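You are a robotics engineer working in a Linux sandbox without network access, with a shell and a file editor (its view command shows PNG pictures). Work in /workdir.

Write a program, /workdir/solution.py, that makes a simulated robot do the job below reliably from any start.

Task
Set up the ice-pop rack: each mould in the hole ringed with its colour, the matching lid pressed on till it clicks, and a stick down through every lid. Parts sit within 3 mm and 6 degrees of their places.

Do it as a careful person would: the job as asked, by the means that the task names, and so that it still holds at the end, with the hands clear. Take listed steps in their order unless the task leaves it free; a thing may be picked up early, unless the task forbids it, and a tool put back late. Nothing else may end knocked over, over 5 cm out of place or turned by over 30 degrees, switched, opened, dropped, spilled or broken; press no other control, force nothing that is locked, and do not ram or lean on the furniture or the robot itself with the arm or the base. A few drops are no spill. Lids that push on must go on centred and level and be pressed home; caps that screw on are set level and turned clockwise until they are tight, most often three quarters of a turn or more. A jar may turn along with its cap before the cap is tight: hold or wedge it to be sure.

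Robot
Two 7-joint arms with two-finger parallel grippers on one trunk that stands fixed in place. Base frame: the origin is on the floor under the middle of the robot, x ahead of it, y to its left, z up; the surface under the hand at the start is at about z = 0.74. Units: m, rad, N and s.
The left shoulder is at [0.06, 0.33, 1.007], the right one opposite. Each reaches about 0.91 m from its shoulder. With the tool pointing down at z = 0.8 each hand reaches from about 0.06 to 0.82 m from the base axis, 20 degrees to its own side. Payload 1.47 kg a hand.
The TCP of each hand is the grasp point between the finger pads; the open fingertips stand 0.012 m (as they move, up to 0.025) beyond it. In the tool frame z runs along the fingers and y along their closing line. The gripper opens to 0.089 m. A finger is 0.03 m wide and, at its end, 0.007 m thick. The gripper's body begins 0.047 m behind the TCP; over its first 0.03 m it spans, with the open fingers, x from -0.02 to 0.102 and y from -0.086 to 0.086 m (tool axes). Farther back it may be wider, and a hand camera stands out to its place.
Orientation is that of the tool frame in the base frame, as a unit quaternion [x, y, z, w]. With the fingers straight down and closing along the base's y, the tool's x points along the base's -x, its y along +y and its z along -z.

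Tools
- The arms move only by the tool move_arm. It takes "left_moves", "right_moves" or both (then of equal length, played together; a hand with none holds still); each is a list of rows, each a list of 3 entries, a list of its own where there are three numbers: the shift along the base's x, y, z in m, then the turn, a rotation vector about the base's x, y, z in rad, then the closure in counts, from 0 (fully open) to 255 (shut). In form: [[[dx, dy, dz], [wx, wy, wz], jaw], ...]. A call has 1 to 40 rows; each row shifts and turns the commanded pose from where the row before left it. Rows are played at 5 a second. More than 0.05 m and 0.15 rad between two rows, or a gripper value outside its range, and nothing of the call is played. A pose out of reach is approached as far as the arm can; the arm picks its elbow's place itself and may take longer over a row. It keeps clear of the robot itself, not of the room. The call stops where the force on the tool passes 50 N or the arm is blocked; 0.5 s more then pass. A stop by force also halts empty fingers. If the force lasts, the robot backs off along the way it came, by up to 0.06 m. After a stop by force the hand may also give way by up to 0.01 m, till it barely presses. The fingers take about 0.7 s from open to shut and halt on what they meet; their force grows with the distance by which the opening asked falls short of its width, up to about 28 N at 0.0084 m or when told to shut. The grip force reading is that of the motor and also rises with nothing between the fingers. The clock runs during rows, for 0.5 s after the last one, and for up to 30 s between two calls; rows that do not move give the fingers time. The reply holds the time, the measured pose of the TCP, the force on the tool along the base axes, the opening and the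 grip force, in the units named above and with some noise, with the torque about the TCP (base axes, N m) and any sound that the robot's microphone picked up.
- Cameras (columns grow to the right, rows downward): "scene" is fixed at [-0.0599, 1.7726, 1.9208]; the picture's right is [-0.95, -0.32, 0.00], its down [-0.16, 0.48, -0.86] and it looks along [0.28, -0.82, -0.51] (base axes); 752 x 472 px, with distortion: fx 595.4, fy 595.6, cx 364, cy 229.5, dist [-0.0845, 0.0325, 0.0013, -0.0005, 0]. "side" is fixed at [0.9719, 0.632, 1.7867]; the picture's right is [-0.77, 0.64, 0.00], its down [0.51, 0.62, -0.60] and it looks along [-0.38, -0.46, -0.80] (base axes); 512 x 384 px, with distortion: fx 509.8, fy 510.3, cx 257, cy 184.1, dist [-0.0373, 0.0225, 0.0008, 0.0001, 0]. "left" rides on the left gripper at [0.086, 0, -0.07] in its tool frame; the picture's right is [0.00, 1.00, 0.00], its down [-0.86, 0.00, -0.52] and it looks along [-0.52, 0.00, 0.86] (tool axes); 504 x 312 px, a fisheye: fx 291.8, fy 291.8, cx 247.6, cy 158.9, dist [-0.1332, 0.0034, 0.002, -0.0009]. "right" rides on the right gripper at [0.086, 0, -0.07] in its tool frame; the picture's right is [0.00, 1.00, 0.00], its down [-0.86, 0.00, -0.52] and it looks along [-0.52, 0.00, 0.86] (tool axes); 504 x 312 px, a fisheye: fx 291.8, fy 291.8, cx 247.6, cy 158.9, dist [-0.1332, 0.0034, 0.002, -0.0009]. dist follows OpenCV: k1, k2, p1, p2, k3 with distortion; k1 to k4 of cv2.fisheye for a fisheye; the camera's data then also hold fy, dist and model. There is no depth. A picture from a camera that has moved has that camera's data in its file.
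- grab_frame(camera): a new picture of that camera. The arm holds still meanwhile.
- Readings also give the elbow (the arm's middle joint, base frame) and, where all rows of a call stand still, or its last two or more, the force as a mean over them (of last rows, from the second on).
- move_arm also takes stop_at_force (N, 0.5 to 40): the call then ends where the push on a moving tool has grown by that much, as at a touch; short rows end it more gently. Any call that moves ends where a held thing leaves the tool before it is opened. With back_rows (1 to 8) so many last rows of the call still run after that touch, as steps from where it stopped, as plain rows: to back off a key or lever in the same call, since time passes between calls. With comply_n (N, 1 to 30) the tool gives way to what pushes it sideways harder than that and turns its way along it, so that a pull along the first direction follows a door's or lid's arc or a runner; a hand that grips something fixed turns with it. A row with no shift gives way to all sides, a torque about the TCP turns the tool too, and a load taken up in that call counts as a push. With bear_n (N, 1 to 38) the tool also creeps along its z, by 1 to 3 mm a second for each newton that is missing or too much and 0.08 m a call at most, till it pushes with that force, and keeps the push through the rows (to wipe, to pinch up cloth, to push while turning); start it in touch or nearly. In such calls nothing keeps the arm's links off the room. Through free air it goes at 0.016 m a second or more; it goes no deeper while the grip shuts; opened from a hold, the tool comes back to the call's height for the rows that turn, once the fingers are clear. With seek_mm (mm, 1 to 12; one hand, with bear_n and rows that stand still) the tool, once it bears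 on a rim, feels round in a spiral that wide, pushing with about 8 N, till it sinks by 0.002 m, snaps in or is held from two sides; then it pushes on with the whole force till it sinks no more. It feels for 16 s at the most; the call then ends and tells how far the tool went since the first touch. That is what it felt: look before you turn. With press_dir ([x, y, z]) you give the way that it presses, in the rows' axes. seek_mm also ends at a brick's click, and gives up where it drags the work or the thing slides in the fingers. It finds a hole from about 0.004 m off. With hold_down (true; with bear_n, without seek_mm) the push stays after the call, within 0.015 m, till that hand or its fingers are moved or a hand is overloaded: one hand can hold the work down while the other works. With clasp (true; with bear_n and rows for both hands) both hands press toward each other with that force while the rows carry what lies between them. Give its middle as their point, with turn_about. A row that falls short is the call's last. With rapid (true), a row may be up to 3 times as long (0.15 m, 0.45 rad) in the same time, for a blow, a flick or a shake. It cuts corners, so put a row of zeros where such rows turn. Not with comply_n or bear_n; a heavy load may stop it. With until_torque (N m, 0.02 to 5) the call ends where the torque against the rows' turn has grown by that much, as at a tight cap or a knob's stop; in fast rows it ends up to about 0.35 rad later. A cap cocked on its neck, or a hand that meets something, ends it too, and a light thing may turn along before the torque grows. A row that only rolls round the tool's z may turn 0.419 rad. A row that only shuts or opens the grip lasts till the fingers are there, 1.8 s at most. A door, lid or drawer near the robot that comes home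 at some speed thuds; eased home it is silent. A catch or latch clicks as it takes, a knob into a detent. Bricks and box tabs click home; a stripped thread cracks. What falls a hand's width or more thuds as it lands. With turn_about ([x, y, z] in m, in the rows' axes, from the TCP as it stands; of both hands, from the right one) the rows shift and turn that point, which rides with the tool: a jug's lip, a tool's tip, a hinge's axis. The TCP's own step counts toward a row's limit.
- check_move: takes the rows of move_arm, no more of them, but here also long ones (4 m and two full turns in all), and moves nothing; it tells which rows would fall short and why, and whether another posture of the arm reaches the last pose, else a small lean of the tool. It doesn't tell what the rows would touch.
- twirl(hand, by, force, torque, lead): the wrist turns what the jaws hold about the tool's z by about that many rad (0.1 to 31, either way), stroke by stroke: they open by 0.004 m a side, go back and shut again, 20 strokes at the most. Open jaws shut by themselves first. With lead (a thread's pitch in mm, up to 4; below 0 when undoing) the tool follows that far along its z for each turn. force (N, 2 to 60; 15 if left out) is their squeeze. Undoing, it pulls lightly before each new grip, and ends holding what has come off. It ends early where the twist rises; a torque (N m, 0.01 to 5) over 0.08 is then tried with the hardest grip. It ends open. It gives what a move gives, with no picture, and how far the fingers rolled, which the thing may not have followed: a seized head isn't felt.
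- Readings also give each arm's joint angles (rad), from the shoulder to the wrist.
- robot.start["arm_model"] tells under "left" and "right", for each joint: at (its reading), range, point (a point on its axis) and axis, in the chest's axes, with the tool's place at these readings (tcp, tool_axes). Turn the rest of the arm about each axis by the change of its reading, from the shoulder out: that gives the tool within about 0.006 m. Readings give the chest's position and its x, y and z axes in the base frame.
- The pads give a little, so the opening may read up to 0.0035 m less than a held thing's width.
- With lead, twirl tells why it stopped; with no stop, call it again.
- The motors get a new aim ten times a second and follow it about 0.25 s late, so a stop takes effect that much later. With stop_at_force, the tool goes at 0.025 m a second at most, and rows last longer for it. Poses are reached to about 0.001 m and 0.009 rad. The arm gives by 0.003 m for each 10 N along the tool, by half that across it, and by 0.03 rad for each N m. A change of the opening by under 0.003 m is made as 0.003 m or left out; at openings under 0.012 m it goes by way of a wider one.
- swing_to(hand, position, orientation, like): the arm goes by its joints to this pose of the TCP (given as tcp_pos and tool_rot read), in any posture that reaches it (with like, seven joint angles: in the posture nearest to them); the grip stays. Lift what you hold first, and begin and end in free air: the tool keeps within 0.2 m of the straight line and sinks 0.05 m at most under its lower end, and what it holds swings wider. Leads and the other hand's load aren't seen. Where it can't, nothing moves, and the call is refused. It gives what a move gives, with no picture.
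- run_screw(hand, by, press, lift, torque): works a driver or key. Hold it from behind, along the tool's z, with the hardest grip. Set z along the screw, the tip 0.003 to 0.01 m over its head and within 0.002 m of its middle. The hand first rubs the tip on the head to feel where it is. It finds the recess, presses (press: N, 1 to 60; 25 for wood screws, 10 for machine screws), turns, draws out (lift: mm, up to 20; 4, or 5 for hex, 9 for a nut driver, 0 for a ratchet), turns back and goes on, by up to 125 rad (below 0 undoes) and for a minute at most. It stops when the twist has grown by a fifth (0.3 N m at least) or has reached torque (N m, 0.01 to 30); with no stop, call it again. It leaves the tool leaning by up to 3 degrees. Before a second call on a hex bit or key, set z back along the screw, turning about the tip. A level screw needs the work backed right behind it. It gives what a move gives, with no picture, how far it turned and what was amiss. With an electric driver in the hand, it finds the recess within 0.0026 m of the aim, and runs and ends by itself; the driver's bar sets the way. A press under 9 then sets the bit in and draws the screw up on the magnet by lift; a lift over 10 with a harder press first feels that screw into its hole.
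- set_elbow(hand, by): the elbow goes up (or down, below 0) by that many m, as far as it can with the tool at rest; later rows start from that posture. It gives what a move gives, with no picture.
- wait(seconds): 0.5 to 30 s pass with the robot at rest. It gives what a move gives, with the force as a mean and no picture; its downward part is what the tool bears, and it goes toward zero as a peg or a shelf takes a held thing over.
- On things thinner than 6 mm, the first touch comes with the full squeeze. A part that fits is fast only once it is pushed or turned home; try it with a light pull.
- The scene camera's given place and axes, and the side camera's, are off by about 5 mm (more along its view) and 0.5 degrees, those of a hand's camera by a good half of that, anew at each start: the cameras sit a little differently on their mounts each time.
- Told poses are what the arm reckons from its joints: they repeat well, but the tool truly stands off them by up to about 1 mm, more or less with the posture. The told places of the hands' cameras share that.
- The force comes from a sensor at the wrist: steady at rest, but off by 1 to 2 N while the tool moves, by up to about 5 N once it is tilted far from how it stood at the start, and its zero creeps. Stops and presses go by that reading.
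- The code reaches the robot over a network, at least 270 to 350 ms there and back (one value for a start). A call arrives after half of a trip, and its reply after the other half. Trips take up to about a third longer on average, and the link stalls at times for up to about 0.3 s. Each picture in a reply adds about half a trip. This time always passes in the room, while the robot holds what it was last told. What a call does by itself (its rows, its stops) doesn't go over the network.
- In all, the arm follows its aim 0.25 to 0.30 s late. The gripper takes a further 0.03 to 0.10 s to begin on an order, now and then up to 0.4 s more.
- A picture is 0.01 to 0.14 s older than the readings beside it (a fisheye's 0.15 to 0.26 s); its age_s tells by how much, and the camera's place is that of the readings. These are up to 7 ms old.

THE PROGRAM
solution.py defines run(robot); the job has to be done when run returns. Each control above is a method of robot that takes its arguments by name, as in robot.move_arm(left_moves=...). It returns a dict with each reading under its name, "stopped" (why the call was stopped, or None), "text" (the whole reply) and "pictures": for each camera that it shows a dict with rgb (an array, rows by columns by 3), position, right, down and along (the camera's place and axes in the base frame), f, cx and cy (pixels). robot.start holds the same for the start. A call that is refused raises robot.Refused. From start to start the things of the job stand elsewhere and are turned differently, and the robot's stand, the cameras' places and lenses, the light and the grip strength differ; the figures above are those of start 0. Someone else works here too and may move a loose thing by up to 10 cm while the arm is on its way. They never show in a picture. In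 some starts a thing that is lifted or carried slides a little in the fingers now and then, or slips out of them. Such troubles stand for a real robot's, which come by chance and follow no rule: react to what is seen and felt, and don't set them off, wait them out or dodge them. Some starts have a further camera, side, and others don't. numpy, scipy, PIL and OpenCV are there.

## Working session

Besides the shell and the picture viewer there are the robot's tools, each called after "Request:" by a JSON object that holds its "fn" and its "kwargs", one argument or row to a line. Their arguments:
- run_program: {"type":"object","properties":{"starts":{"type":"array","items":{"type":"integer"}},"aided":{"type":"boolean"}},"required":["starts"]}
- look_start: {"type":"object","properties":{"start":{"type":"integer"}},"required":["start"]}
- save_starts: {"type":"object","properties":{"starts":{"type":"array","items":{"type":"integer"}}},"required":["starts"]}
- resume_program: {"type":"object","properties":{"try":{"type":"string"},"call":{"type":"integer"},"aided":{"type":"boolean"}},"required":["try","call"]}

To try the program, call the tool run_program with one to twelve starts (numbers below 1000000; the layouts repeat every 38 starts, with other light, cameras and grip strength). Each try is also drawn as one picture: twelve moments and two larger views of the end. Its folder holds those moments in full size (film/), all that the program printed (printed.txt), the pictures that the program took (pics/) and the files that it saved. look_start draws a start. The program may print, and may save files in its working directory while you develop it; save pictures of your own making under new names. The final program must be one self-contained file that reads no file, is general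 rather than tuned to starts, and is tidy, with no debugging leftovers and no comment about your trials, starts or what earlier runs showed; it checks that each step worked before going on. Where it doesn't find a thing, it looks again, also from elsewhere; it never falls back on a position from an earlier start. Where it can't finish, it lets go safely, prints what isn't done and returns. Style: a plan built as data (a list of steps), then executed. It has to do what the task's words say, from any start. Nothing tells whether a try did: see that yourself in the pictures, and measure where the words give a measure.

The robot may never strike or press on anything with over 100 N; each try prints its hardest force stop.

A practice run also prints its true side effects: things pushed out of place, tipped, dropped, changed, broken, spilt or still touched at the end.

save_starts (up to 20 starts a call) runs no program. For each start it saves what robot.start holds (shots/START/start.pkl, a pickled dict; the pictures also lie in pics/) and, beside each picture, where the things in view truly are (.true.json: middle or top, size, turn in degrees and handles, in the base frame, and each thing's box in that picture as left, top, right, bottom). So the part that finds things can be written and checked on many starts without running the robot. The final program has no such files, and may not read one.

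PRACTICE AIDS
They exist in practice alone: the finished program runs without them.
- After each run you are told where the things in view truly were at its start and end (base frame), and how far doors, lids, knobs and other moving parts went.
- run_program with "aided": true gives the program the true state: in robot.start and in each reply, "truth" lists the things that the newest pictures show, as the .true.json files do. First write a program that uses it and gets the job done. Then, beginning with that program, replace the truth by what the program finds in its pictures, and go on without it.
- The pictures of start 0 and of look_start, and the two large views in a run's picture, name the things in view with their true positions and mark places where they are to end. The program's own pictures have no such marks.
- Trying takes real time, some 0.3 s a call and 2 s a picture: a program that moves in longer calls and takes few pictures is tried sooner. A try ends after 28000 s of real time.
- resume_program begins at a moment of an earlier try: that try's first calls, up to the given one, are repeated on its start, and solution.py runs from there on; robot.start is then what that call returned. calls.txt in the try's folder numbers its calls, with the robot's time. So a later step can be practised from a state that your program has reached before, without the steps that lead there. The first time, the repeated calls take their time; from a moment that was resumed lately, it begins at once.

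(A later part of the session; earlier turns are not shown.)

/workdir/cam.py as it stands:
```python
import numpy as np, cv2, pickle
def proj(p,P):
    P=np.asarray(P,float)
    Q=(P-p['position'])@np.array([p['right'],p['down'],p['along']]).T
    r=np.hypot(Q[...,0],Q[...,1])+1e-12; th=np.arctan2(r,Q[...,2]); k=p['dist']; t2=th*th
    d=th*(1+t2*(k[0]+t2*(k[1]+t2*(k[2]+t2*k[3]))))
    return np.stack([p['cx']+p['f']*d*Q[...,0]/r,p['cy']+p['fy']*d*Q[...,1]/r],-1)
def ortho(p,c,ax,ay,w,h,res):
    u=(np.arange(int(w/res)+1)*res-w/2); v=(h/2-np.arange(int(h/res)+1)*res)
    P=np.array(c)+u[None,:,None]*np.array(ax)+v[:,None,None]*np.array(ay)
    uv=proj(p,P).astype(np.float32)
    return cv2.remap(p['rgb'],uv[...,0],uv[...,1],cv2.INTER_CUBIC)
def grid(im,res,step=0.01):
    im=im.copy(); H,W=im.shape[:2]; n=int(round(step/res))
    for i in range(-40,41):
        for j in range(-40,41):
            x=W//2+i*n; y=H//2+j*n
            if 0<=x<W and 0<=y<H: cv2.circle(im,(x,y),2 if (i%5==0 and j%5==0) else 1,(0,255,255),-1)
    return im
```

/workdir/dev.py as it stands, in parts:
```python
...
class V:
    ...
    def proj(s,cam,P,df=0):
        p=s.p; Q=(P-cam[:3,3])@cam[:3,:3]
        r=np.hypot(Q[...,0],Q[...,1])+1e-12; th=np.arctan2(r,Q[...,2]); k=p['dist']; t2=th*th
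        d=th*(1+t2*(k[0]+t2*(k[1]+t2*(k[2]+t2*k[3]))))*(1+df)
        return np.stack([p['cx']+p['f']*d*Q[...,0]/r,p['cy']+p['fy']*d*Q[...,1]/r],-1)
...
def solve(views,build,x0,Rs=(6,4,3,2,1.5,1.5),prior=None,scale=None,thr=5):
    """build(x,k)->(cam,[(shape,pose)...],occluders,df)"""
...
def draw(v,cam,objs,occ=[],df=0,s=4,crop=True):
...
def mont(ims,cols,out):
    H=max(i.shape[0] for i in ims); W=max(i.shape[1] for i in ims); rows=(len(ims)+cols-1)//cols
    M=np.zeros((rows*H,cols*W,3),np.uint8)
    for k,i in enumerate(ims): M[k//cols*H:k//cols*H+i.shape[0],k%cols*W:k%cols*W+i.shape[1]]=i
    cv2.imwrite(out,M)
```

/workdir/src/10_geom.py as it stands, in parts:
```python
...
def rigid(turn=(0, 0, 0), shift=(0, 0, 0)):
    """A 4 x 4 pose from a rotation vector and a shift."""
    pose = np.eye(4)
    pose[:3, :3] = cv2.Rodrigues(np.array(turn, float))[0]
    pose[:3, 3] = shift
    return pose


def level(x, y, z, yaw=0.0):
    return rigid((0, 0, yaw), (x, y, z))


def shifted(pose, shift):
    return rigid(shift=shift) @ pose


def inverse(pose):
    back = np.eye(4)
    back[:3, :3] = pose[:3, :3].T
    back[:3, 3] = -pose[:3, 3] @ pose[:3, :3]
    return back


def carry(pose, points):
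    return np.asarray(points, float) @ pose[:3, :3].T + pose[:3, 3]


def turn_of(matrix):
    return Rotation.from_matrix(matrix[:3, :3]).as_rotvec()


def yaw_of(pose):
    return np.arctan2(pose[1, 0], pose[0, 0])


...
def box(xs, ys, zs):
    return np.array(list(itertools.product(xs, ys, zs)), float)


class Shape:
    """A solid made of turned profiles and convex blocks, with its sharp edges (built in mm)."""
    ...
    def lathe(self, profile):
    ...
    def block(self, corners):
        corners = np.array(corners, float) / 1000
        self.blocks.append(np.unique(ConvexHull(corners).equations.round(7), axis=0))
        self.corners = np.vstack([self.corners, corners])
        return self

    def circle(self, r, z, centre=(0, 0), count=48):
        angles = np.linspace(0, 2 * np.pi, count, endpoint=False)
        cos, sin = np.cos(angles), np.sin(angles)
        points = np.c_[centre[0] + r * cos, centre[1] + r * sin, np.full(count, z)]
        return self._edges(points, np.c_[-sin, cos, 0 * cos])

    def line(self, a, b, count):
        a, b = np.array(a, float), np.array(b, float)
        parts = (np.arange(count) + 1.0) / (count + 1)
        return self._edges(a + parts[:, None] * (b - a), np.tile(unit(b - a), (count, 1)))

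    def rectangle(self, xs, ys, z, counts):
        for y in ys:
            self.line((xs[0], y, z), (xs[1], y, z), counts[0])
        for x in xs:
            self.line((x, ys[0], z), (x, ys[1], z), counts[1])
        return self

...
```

View /workdir/v/a.png

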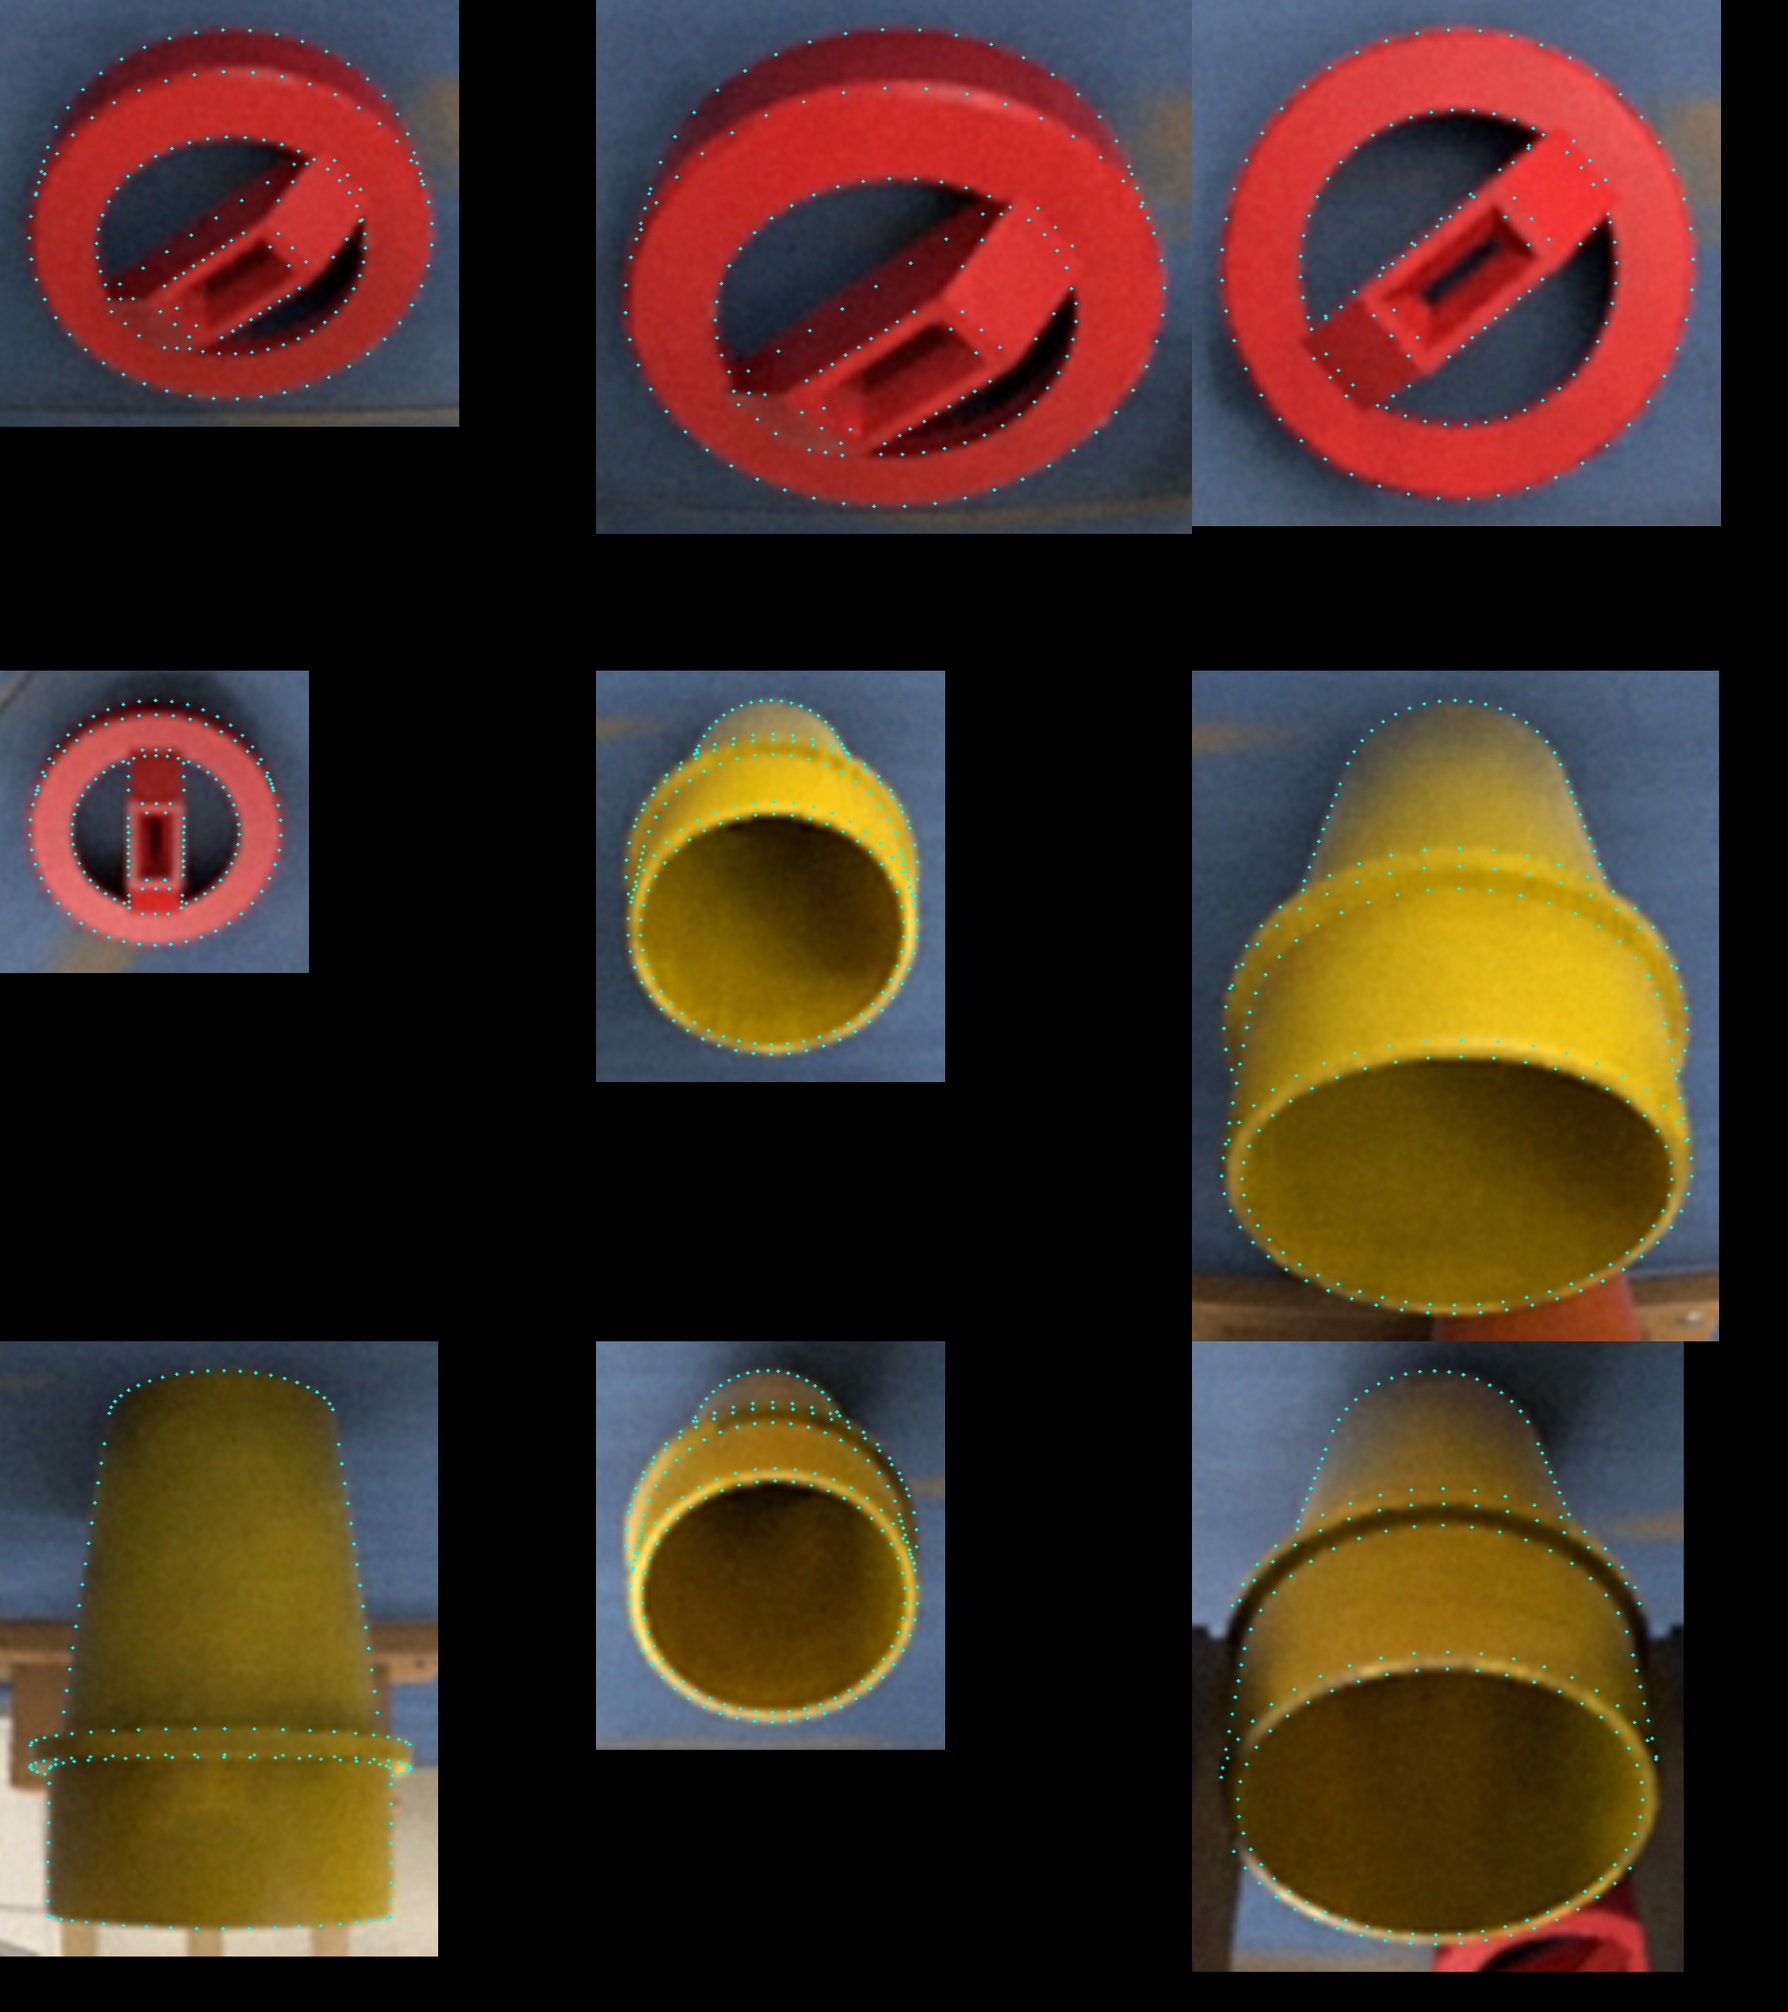

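```bash
cd /workdir; cat > m5.py <<'E'
from dev import *
import functools,sys
np.set_printoptions(suppress=True,linewidth=220,precision=2)
c=pickle.load(open('cal_pose.pkl','rb'))
R='runs/004_start0/'; R3='runs/003_start0/'
@functools.cache
def lid(ro,zs,rt,zt,ri,bw,b0,b1,zb,fx,fy):
    S=Shape().lathe([(24,0),(ro,0),(ro,zs),(rt,zt),(ri,zt),(ri,zt-2),(24,zt-2),(24,0)])
    S.block(np.vstack([box((-b0,b0),(-bw,bw),(zt,)),box((-b1,b1),(-bw,bw),(zb,))]))
    S.circle(ro,0).circle(rt,zt).circle(ri,zt).rectangle((-b1,b1),(-bw,bw),zb,(5,3)).rectangle((-b0,b0),(-bw,bw),zt,(0,3)).rectangle((-fx,fx),(-fy,fy),zb,(4,2))
    for sy in(1,-1): S.line((-b0,sy*bw,zt-2),(b0,sy*bw,zt-2),8)
    for sx in(1,-1):
        for sy in(1,-1): S.line((sx*b0,sy*bw,zt),(sx*b1,sy*bw,zb),3)
    return S
@functools.cache
def mould(rb,rc,z0,rk,z1,ru,ri,zt):
    S=Shape().lathe([(0,0),(rb,0),(rc,z0),(rk,z0),(rk,z1),(ru,z1),(ru,zt),(ri,zt),(ri,z1),(rb-1,3),(0,3)])
    return S.circle(rb,0).circle(rk,z0).circle(rk,z1).circle(ru,z1).circle(ru,zt).circle(ri,zt)
@functools.cache
def rack(ro,ri):
    S=Shape().block(box((-123,123),(-92,80),(-60,0)))
    for i in(-1,0,1):
        for j in(-.5,.5): S.circle(ro,0,(i*80,j*80),24).circle(ri,0,(i*80,j*80),24)
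    return S
L=[(R+f,'r') for f in 'cal30 cal90 cal150 cal210 cal270 calp'.split()]+[(R3+'rack1','r'),(R3+'lid0','rlm'),(R3+'lid1','l'),(R3+'lid2','l'),(R3+'lid3','l'),(R+'l0','l'),(R3+'mould0','m'),(R3+'mould1','m'),(R3+'mould2','m'),(R+'m0','m')]
views=[V(f+'.pkl') for f,_ in L]
gam=float(sys.argv[1]); src=sys.argv[2]
M=rigid([-0.4264,-0.4264,1.5283],[0.0863,0,-0.069])
for v in views:
    v.im=cv2.GaussianBlur(255*(v.p['rgb'].astype(np.float32)/255)**gam,(0,0),0.6)
    if src=='tool': v.told=v.tool@M
def build(x,k):
    o=[]
    if 'r' in L[k][1]: o.append((rack(*x[10:12]),level(*x[6:10])))
    if 'l' in L[k][1]: o.append((lid(*x[15:26]),level(x[12],x[13],0.74,x[14])))
    if 'm' in L[k][1]: o.append((mould(*x[28:36]),level(x[26],x[27],0.74)))
    return shifted(views[k].told@rigid(x[:3],x[3:6]),x[36+3*k:39+3*k]),o,[],0
n=3*len(views)
x0=np.r_[c[:10],31,22.3,0.393,0.262,np.radians(-50),26.6,11,26,12,17.7,5.6,19,9.6,19,7.6,3.6,0.519,0.291,16.8,22,50,26,53,23.3,21.6,74,np.zeros(n)]
x,st=solve(views,build,x0,Rs=(4,3,2,2,1.5,1.5),thr=5/gam**1.5,scale=np.r_[[.003]*3,[.001]*6,.01,1,1,.001,.001,.01,[1]*11,.001,.001,[1]*8,[.001]*n],prior=lambda x:np.r_[x[36:]/0.0005,(x[16]-11)*3,(x[8]-.8)/.0002])
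print('cam',x[:6]*1000,'\nrack',x[6:9]*1000,np.degrees(x[9]),x[10:12],'\nlid',x[12:14]*1000,np.degrees(x[14]),x[15:26],'\nmould',x[26:28]*1000,x[28:36]);print(x[36:].reshape(-1,3).T*1000,[s[3] for s in st])
pickle.dump(x,open(f'cal_{gam}_{src}.pkl','wb'))
E
export OMP_NUM_THREADS=1 OPENBLAS_NUM_THREADS=1; (python3 m5.py 1 cam; python3 m5.py 2.2 tool) > a.txt & python3 m5.py 2.2 cam; wait; cat a.txt
```

```text
cam [-6.3   5.88 -1.54 -3.1   0.11 -1.92] 
rack [479.66  36.27 800.01] 160.1437221159933 [30.95 22.61] 
lid [392.13 262.29] -49.61802066021877 [26.26 11.   25.91 13.19 17.86  5.45 18.85  9.48 20.16  7.74  3.67] 
mould [518.48 291.19] [16.58 22.07 49.92 25.98 52.96 23.3  21.37 73.96]
[[-0.07  0.06  0.04 -0.16  0.18 -0.06  0.5  -0.37  0.12  0.01 -1.14 -1.21 -0.69 -0.21  0.78  0.07]
 [ 0.06  0.06 -0.08  0.06  0.1  -0.08  0.04  0.27 -0.1  -0.28 -0.06  0.25  0.01  0.03 -0.16 -0.05]
 [-0.06 -0.11  0.04 -0.11 -0.2   0.13  0.12 -0.13  0.03  0.56  0.04  0.02  0.85 -0.02  0.04  0.46]] [0.15, 0.14, 0.16, 0.15, 0.14, 0.16, 0.14, 0.13, 0.26, 0.33, 0.21, 0.23, 0.25, 0.21, 0.22, 0.23, 0.28, 0.21]
cam [-7.08  5.93 -1.47 -3.1  -0.06 -1.9 ] 
rack [479.66  36.29 800.  ] 160.14945809634366 [30.98 22.28] 
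lid [392.41 262.35] -49.57127033643711 [26.35 11.   26.65 12.22 17.63  5.63 18.92  9.54 19.56  7.58  3.58] 
mould [518.8  291.16] [16.81 22.08 49.75 26.12 52.84 23.39 21.33 73.9 ]
[[-0.09  0.08  0.04 -0.19  0.13 -0.04  0.56 -0.22  0.16  0.37 -0.85 -0.06 -0.36 -0.01  0.01  0.82]
 [ 0.07  0.04 -0.03  0.11  0.16 -0.    0.05  0.11 -0.09 -0.26 -0.04 -0.54  0.02 -0.02 -0.29 -0.07]
 [-0.04  0.02  0.05 -0.13 -0.16  0.15  0.07 -0.33 -0.17 -0.03  0.03  2.08  0.51  0.02  0.11  1.06]] [0.18, 0.19, 0.16, 0.18, 0.19, 0.19, 0.16, 0.18, 0.27, 0.32, 0.28, 0.29, 0.24, 0.24, 0.22, 0.26, 0.26, 0.2]
cam [-6.38  5.8  -2.58 -2.96 -0.12 -1.47] 
rack [480.37  35.61 800.02] 160.19162510659663 [30.94 22.62] 
lid [393.4  261.85] -49.45369784746155 [26.53 11.   26.06 12.7  17.91  5.44 18.91  9.48 19.71  7.69  3.64] 
mould [519.82 290.52] [16.67 22.09 49.83 26.04 52.83 23.34 21.41 73.92]
[[ 0.07 -0.21  0.02  0.16 -0.14 -0.02  0.55  0.2   0.12 -0.1  -0.55 -0.07 -0.33  0.01  0.02  1.14]
 [ 0.1  -0.28 -0.13 -0.03  0.13  0.07 -0.05 -0.   -0.25 -0.19  0.14  0.58  0.01  0.05 -0.03  0.02]
 [-0.69 -0.06 -0.03 -0.13 -0.27 -0.07  0.09  0.82  0.04  0.26 -0.12  0.05  0.95  0.13  0.07  0.82]] [0.15, 0.14, 0.15, 0.15, 0.15, 0.15, 0.13, 0.13, 0.29, 0.3, 0.23, 0.25, 0.27, 0.21, 0.2, 0.26, 0.3, 0.2]
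```

```bash
cd /workdir; cat > m6.py <<'E'
from dev import *
import glob
np.set_printoptions(suppress=True,linewidth=220,precision=2)
M=rigid([-0.4264,-0.4264,1.5283],[0.0863,0,-0.069])
for f in sorted(glob.glob('runs/00[345]_start0/*.pkl')):
    v=V(f); T=v.told@inverse(M)
    print(f[5:],v.h,v.tool[:3,3],round(np.degrees(yaw_of(v.tool))),(v.told[:3,3]-(v.tool@M)[:3,3])*1000,turn_of(T@inverse(v.tool))*1000)
E
python3 m6.py | awk 'NR%2==0'; cat > m7.py <<'E'
from dev import *
from cam import grid
np.set_printoptions(suppress=True,linewidth=220,precision=2)
c=pickle.load(open('cal_1.0_cam.pkl','rb')); K=rigid(c[:3],c[3:6])
def ortho(v,cam,c,ax,ay,w,h,res):
    u=(np.arange(int(w/res)+1)*res-w/2); t=(h/2-np.arange(int(h/res)+1)*res)
    P=np.array(c)+u[None,:,None]*np.array(ax)+t[:,None,None]*np.array(ay)
    uv=v.proj(cam,P).astype(np.float32)
    im=cv2.remap(v.p['rgb'],uv[...,0],uv[...,1],cv2.INTER_CUBIC)
    return grid((255*(im/255.)**0.7).astype(np.uint8),res)[:,:,::-1]
ims=[]
for j in (0,110,245):
    v=V(f'runs/004_start0/jaw{j}.pkl'); T=v.tool
    ims.append(ortho(v,v.told@K,carry(T,[0.015,0,-0.01]),T[:3,1],-T[:3,2],0.16,0.09,0.0002))
v=V('runs/003_start0/stick1.pkl')
ims.append(ortho(v,v.told@K,[0.672,0.289,0.81],[0,1,0],[0,0,1],0.16,0.14,0.0002))
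ims.append(ortho(v,v.told@K,[0.672,0.289,0.79],[0,1,0],[1,0,0],0.16,0.09,0.0002))
v=V('runs/004_start0/s3.pkl')
ims.append(ortho(v,v.told@K,[0.672,0.289,0.79],[0,1,0],[1,0,0],0.16,0.09,0.0002))
mont(ims,2,'v/a.png')
E
python3 m7.py
```

```text
003_start0/card2.pkl left [0.8  0.13 0.99] -180 [-1.39  0.72 -0.29] [ 0.08 -1.04  0.45]
003_start0/card4.pkl left [0.8  0.   0.98] -180 [-1.67  0.92  0.01] [-0.58 -1.26  0.21]
003_start0/lid0.pkl left [0.39 0.26 0.95] 180 [-1.08  0.52 -0.35] [-1.86 -2.95  2.59]
003_start0/lid2.pkl left [0.41 0.26 0.76] 180 [-1.2   0.76 -0.6 ] [-2.38 -0.54  1.91]
003_start0/mould0.pkl left [0.52 0.29 0.9 ] 180 [-1.    0.68 -0.7 ] [ 0.48 -1.17  0.32]
003_start0/mould2.pkl left [0.48 0.29 0.8 ] -180 [-1.51  1.05 -0.2 ] [-0.93  0.69 -0.31]
003_start0/stick1.pkl left [0.67 0.26 0.9 ] 180 [-1.28  0.7  -0.64] [-1.31 -2.84  0.21]
004_start0/cal150.pkl left [0.48 0.05 0.93] -30 [-0.82  0.44 -0.69] [ 0.29  0.12 -0.62]
004_start0/cal270.pkl left [0.48 0.05 0.93] 90 [-0.99  0.61 -0.56] [ 0.22 -0.11  0.45]
004_start0/cal90.pkl left [0.48 0.05 0.93] -90 [-1.    0.8  -0.22] [-2.3   0.45 -0.55]
004_start0/jaw0.pkl left [0.45 0.5  0.76] -90 [-1.04  0.8  -0.58] [-0.83  0.11  0.18]
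004_start0/jaw180.pkl left [0.45 0.5  0.78] -90 [-0.91  0.9  -0.58] [-1.3  -0.98  0.6 ]
004_start0/jaw60.pkl left [0.45 0.5  0.77] -90 [-0.62  0.71 -0.39] [-2.01 -0.62  1.29]
004_start0/l1.pkl left [0.39 0.26 0.76] -50 [-1.09  0.76 -0.3 ] [-1.84 -1.24 -0.29]
004_start0/l3.pkl left [ 0.47 -0.    0.88] 0 [-0.94  0.59  0.57] [-1.4  -2.21  0.7 ]
004_start0/l5.pkl left [ 0.47 -0.    0.84] 0 [-1.02  0.55 -0.14] [ 0.18 -1.02 -0.08]
004_start0/m0.pkl left [0.52 0.29 0.9 ] 0 [-0.84  0.81 -0.33] [-0.23 -1.86  1.6 ]
004_start0/m2.pkl left [0.52 0.29 0.92] 0 [-1.06  0.47 -0.87] [-2.53 -2.18  0.64]
004_start0/m4.pkl left [ 0.47 -0.    0.83] 0 [-0.76  0.58 -0.47] [-1.31 -1.   -0.01]
004_start0/s0.pkl left [0.67 0.26 0.95] -90 [-0.91  0.1  -0.58] [-0.37 -0.63  1.68]
004_start0/s2.pkl left [0.67 0.25 0.87] -90 [-0.94  0.7  -0.48] [-0.28 -0.97  0.68]
004_start0/s4.pkl left [ 0.47 -0.    0.98] 0 [-0.72  0.87 -0.64] [-1.38 -0.25 -0.75]
004_start0/s6.pkl left [ 0.47 -0.    0.93] 0 [-1.07  0.45 -0.05] [-0.24 -2.78 -0.01]
004_start0/s8.pkl left [ 0.47 -0.    0.93] 0 [-0.7   0.96 -0.4 ] [ 0.23 -1.02  1.79]
005_start0/l1.pkl right [ 0.54 -0.25  0.76] -20 [-0.71 -0.07  0.34] [-0.87 -2.28  0.95]
005_start0/l4.pkl right [0.39 0.03 0.85] 50 [-0.2  -0.1   0.18] [-0.13 -1.34  1.55]
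005_start0/l5b.pkl right [0.39 0.03 0.87] 50 [-0.58 -0.24  0.33] [-0.08 -1.91  1.32]
005_start0/m3.pkl right [0.39 0.03 0.92] 0 [-0.45 -0.38  0.19] [-1.15 -3.06  0.24]
```

View /workdir/v/a.png

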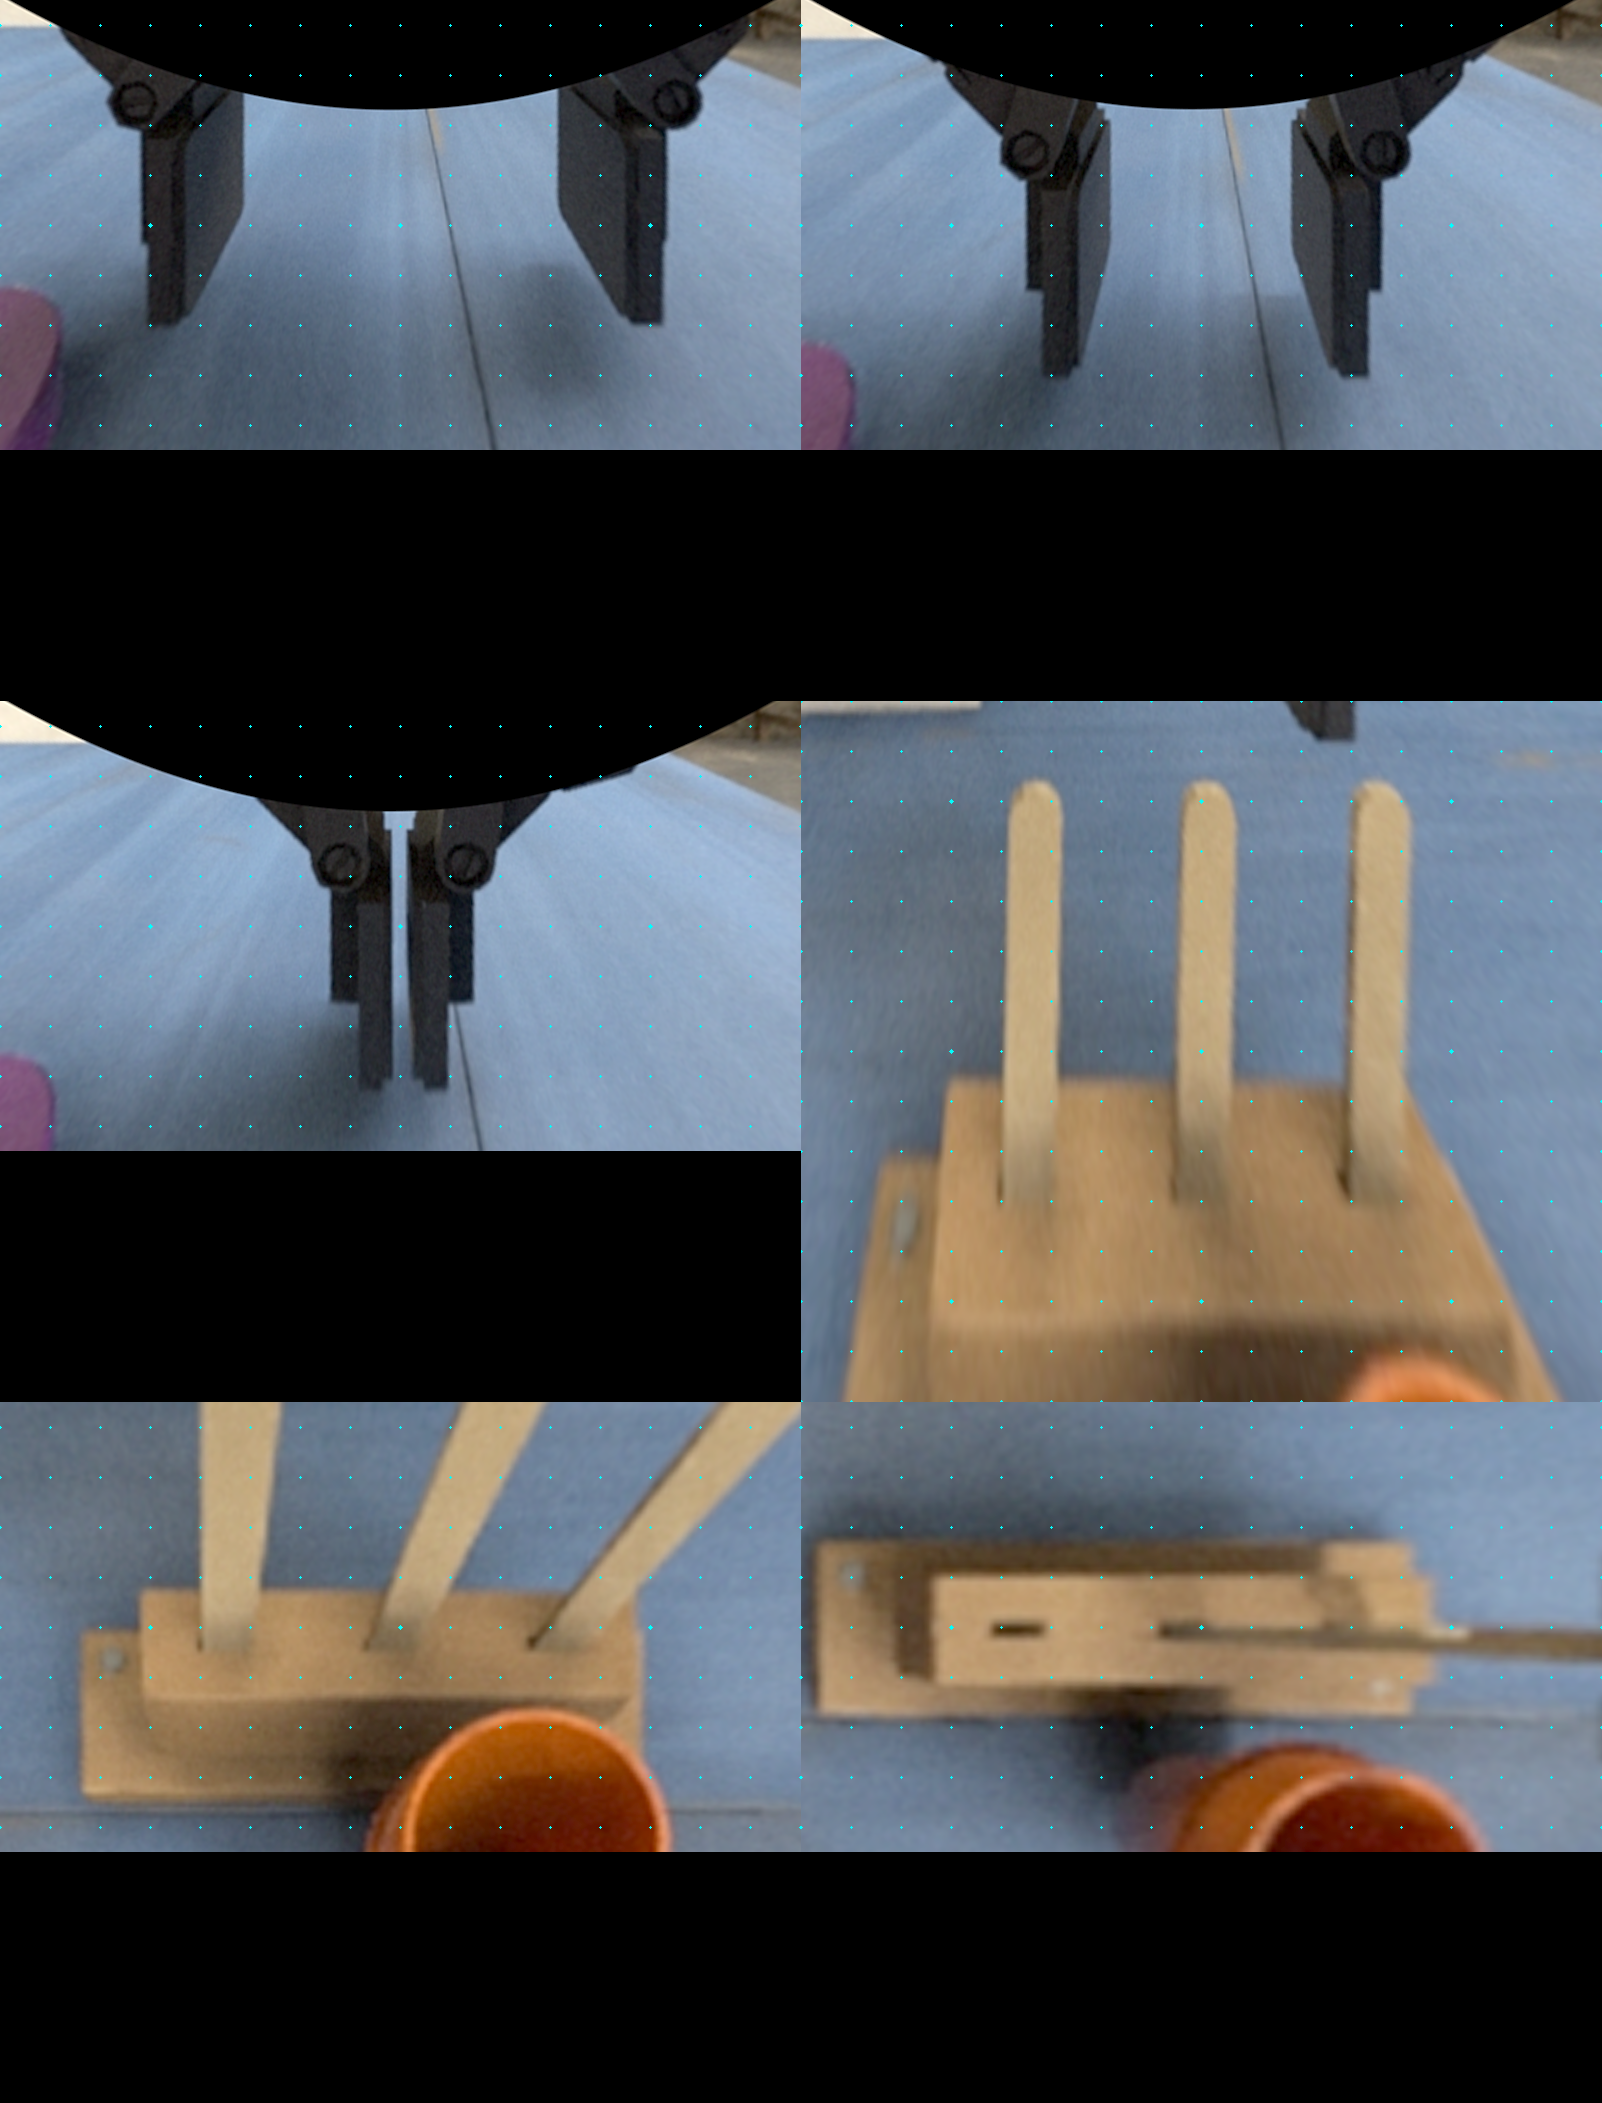

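```bash
cd /workdir; df -h . | tail -1; cat > m8.py <<'E'
from dev import *
import functools
np.set_printoptions(suppress=True,linewidth=220,precision=2)
c=pickle.load(open('cal_1.0_cam.pkl','rb')); K=rigid(c[:3],c[3:6])
R='runs/004_start0/'; R3='runs/003_start0/'
@functools.cache
def stand(a,b,h,A,B,H,p):
    S=Shape().block(box((-a,a),(-b,b),(H,h))).block(box((-A,A),(-B,B),(0,H)))
    S.rectangle((-a,a),(-b,b),h,(16,5)).rectangle((-A,A),(-B,B),H,(16,6)).rectangle((-A,A),(-B,B),0,(16,6))
    for x in(-a,a):
        for y in(-b,b): S.line((x,y,H),(x,y,h),6)
    return S
mo=Shape().lathe([(0,0),(17,0),(22,50),(26,50),(26,53),(24,74),(0,74)])
views=[V(R3+f+'.pkl') for f in 'stick1 stick2 mould0 mould2'.split()]+[V(R+'s0.pkl'),V(R+'s3.pkl'),V(R+'s1.pkl')]
def build(x,k):
    return views[k].told@K,[(stand(*x[3:10]),level(x[0],x[1],0.74,x[2]))],[(mo,level(.624,.308,.74)),(mo,level(.519,.291,.74))],0
x0=np.r_[0.672,0.289,np.pi/2,50,11,44,66,19,8,34]
x,st=solve(views,build,x0,Rs=(6,5,4,3,2,2,1.5,1.5),scale=np.r_[.001,.001,.01,[1]*7],prior=lambda x:np.r_[(x[9]-34)])
print(x[:3]*1000,x[3:],st)
mont([draw(v,*build(x,k),s=3) for k,v in enumerate(views)],4,'v/a.png')
im=views[0].p['rgb'].max(2); yy,xx=np.nonzero(cv2.blur(im,(3,3))>25); print(np.hypot(xx-247.6,yy-158.9).max())
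@functools.cache
def rack(a,b,c,x0,x1,y0,y1):
    S=Shape().block(box((-123,123),(-92,80),(-60,0)))
    S.rectangle((-a,a),(b,c),0,(20,14))
    for i in(-1,0,1):
        for j in(-.5,.5): S.rectangle((i*80+x0,i*80+x1),(j*80+y0,j*80+y1),0,(5,2))
    return S
views=[V(R+f+'.pkl') for f in 'cal30 cal90 cal150 cal210 cal270 calp'.split()]
def build(x,k): return views[k].told@K,[(rack(*x),level(*c[6:10]))],[],0
x,st=solve(views,build,[123,-92,80,-23,23,-48,-34],Rs=(3,2,1.5,1.5)); print(x,st)
E
python3 m8.py
```

```text
/dev/vda        252G  1.6G   80G   2% /
[ 671.3   288.03 1570.53] [51.   11.04 44.35 68.69 20.11  9.27 34.  ] [(0, 0, 73, 0.36), (1, 0, 74, 0.29), (2, 0, 62, 0.36), (3, 0, 43, 0.45), (4, 0, 94, 0.26), (5, 0, 93, 0.23), (6, 0, 97, 0.29)]
276.5616929366755
[122.6  -91.96  80.12 -22.11  22.14 -46.22 -33.63] [(0, 0, 138, 0.19), (1, 0, 137, 0.21), (2, 0, 127, 0.16), (3, 0, 126, 0.21), (4, 0, 133, 0.2), (5, 0, 101, 0.18)]
```

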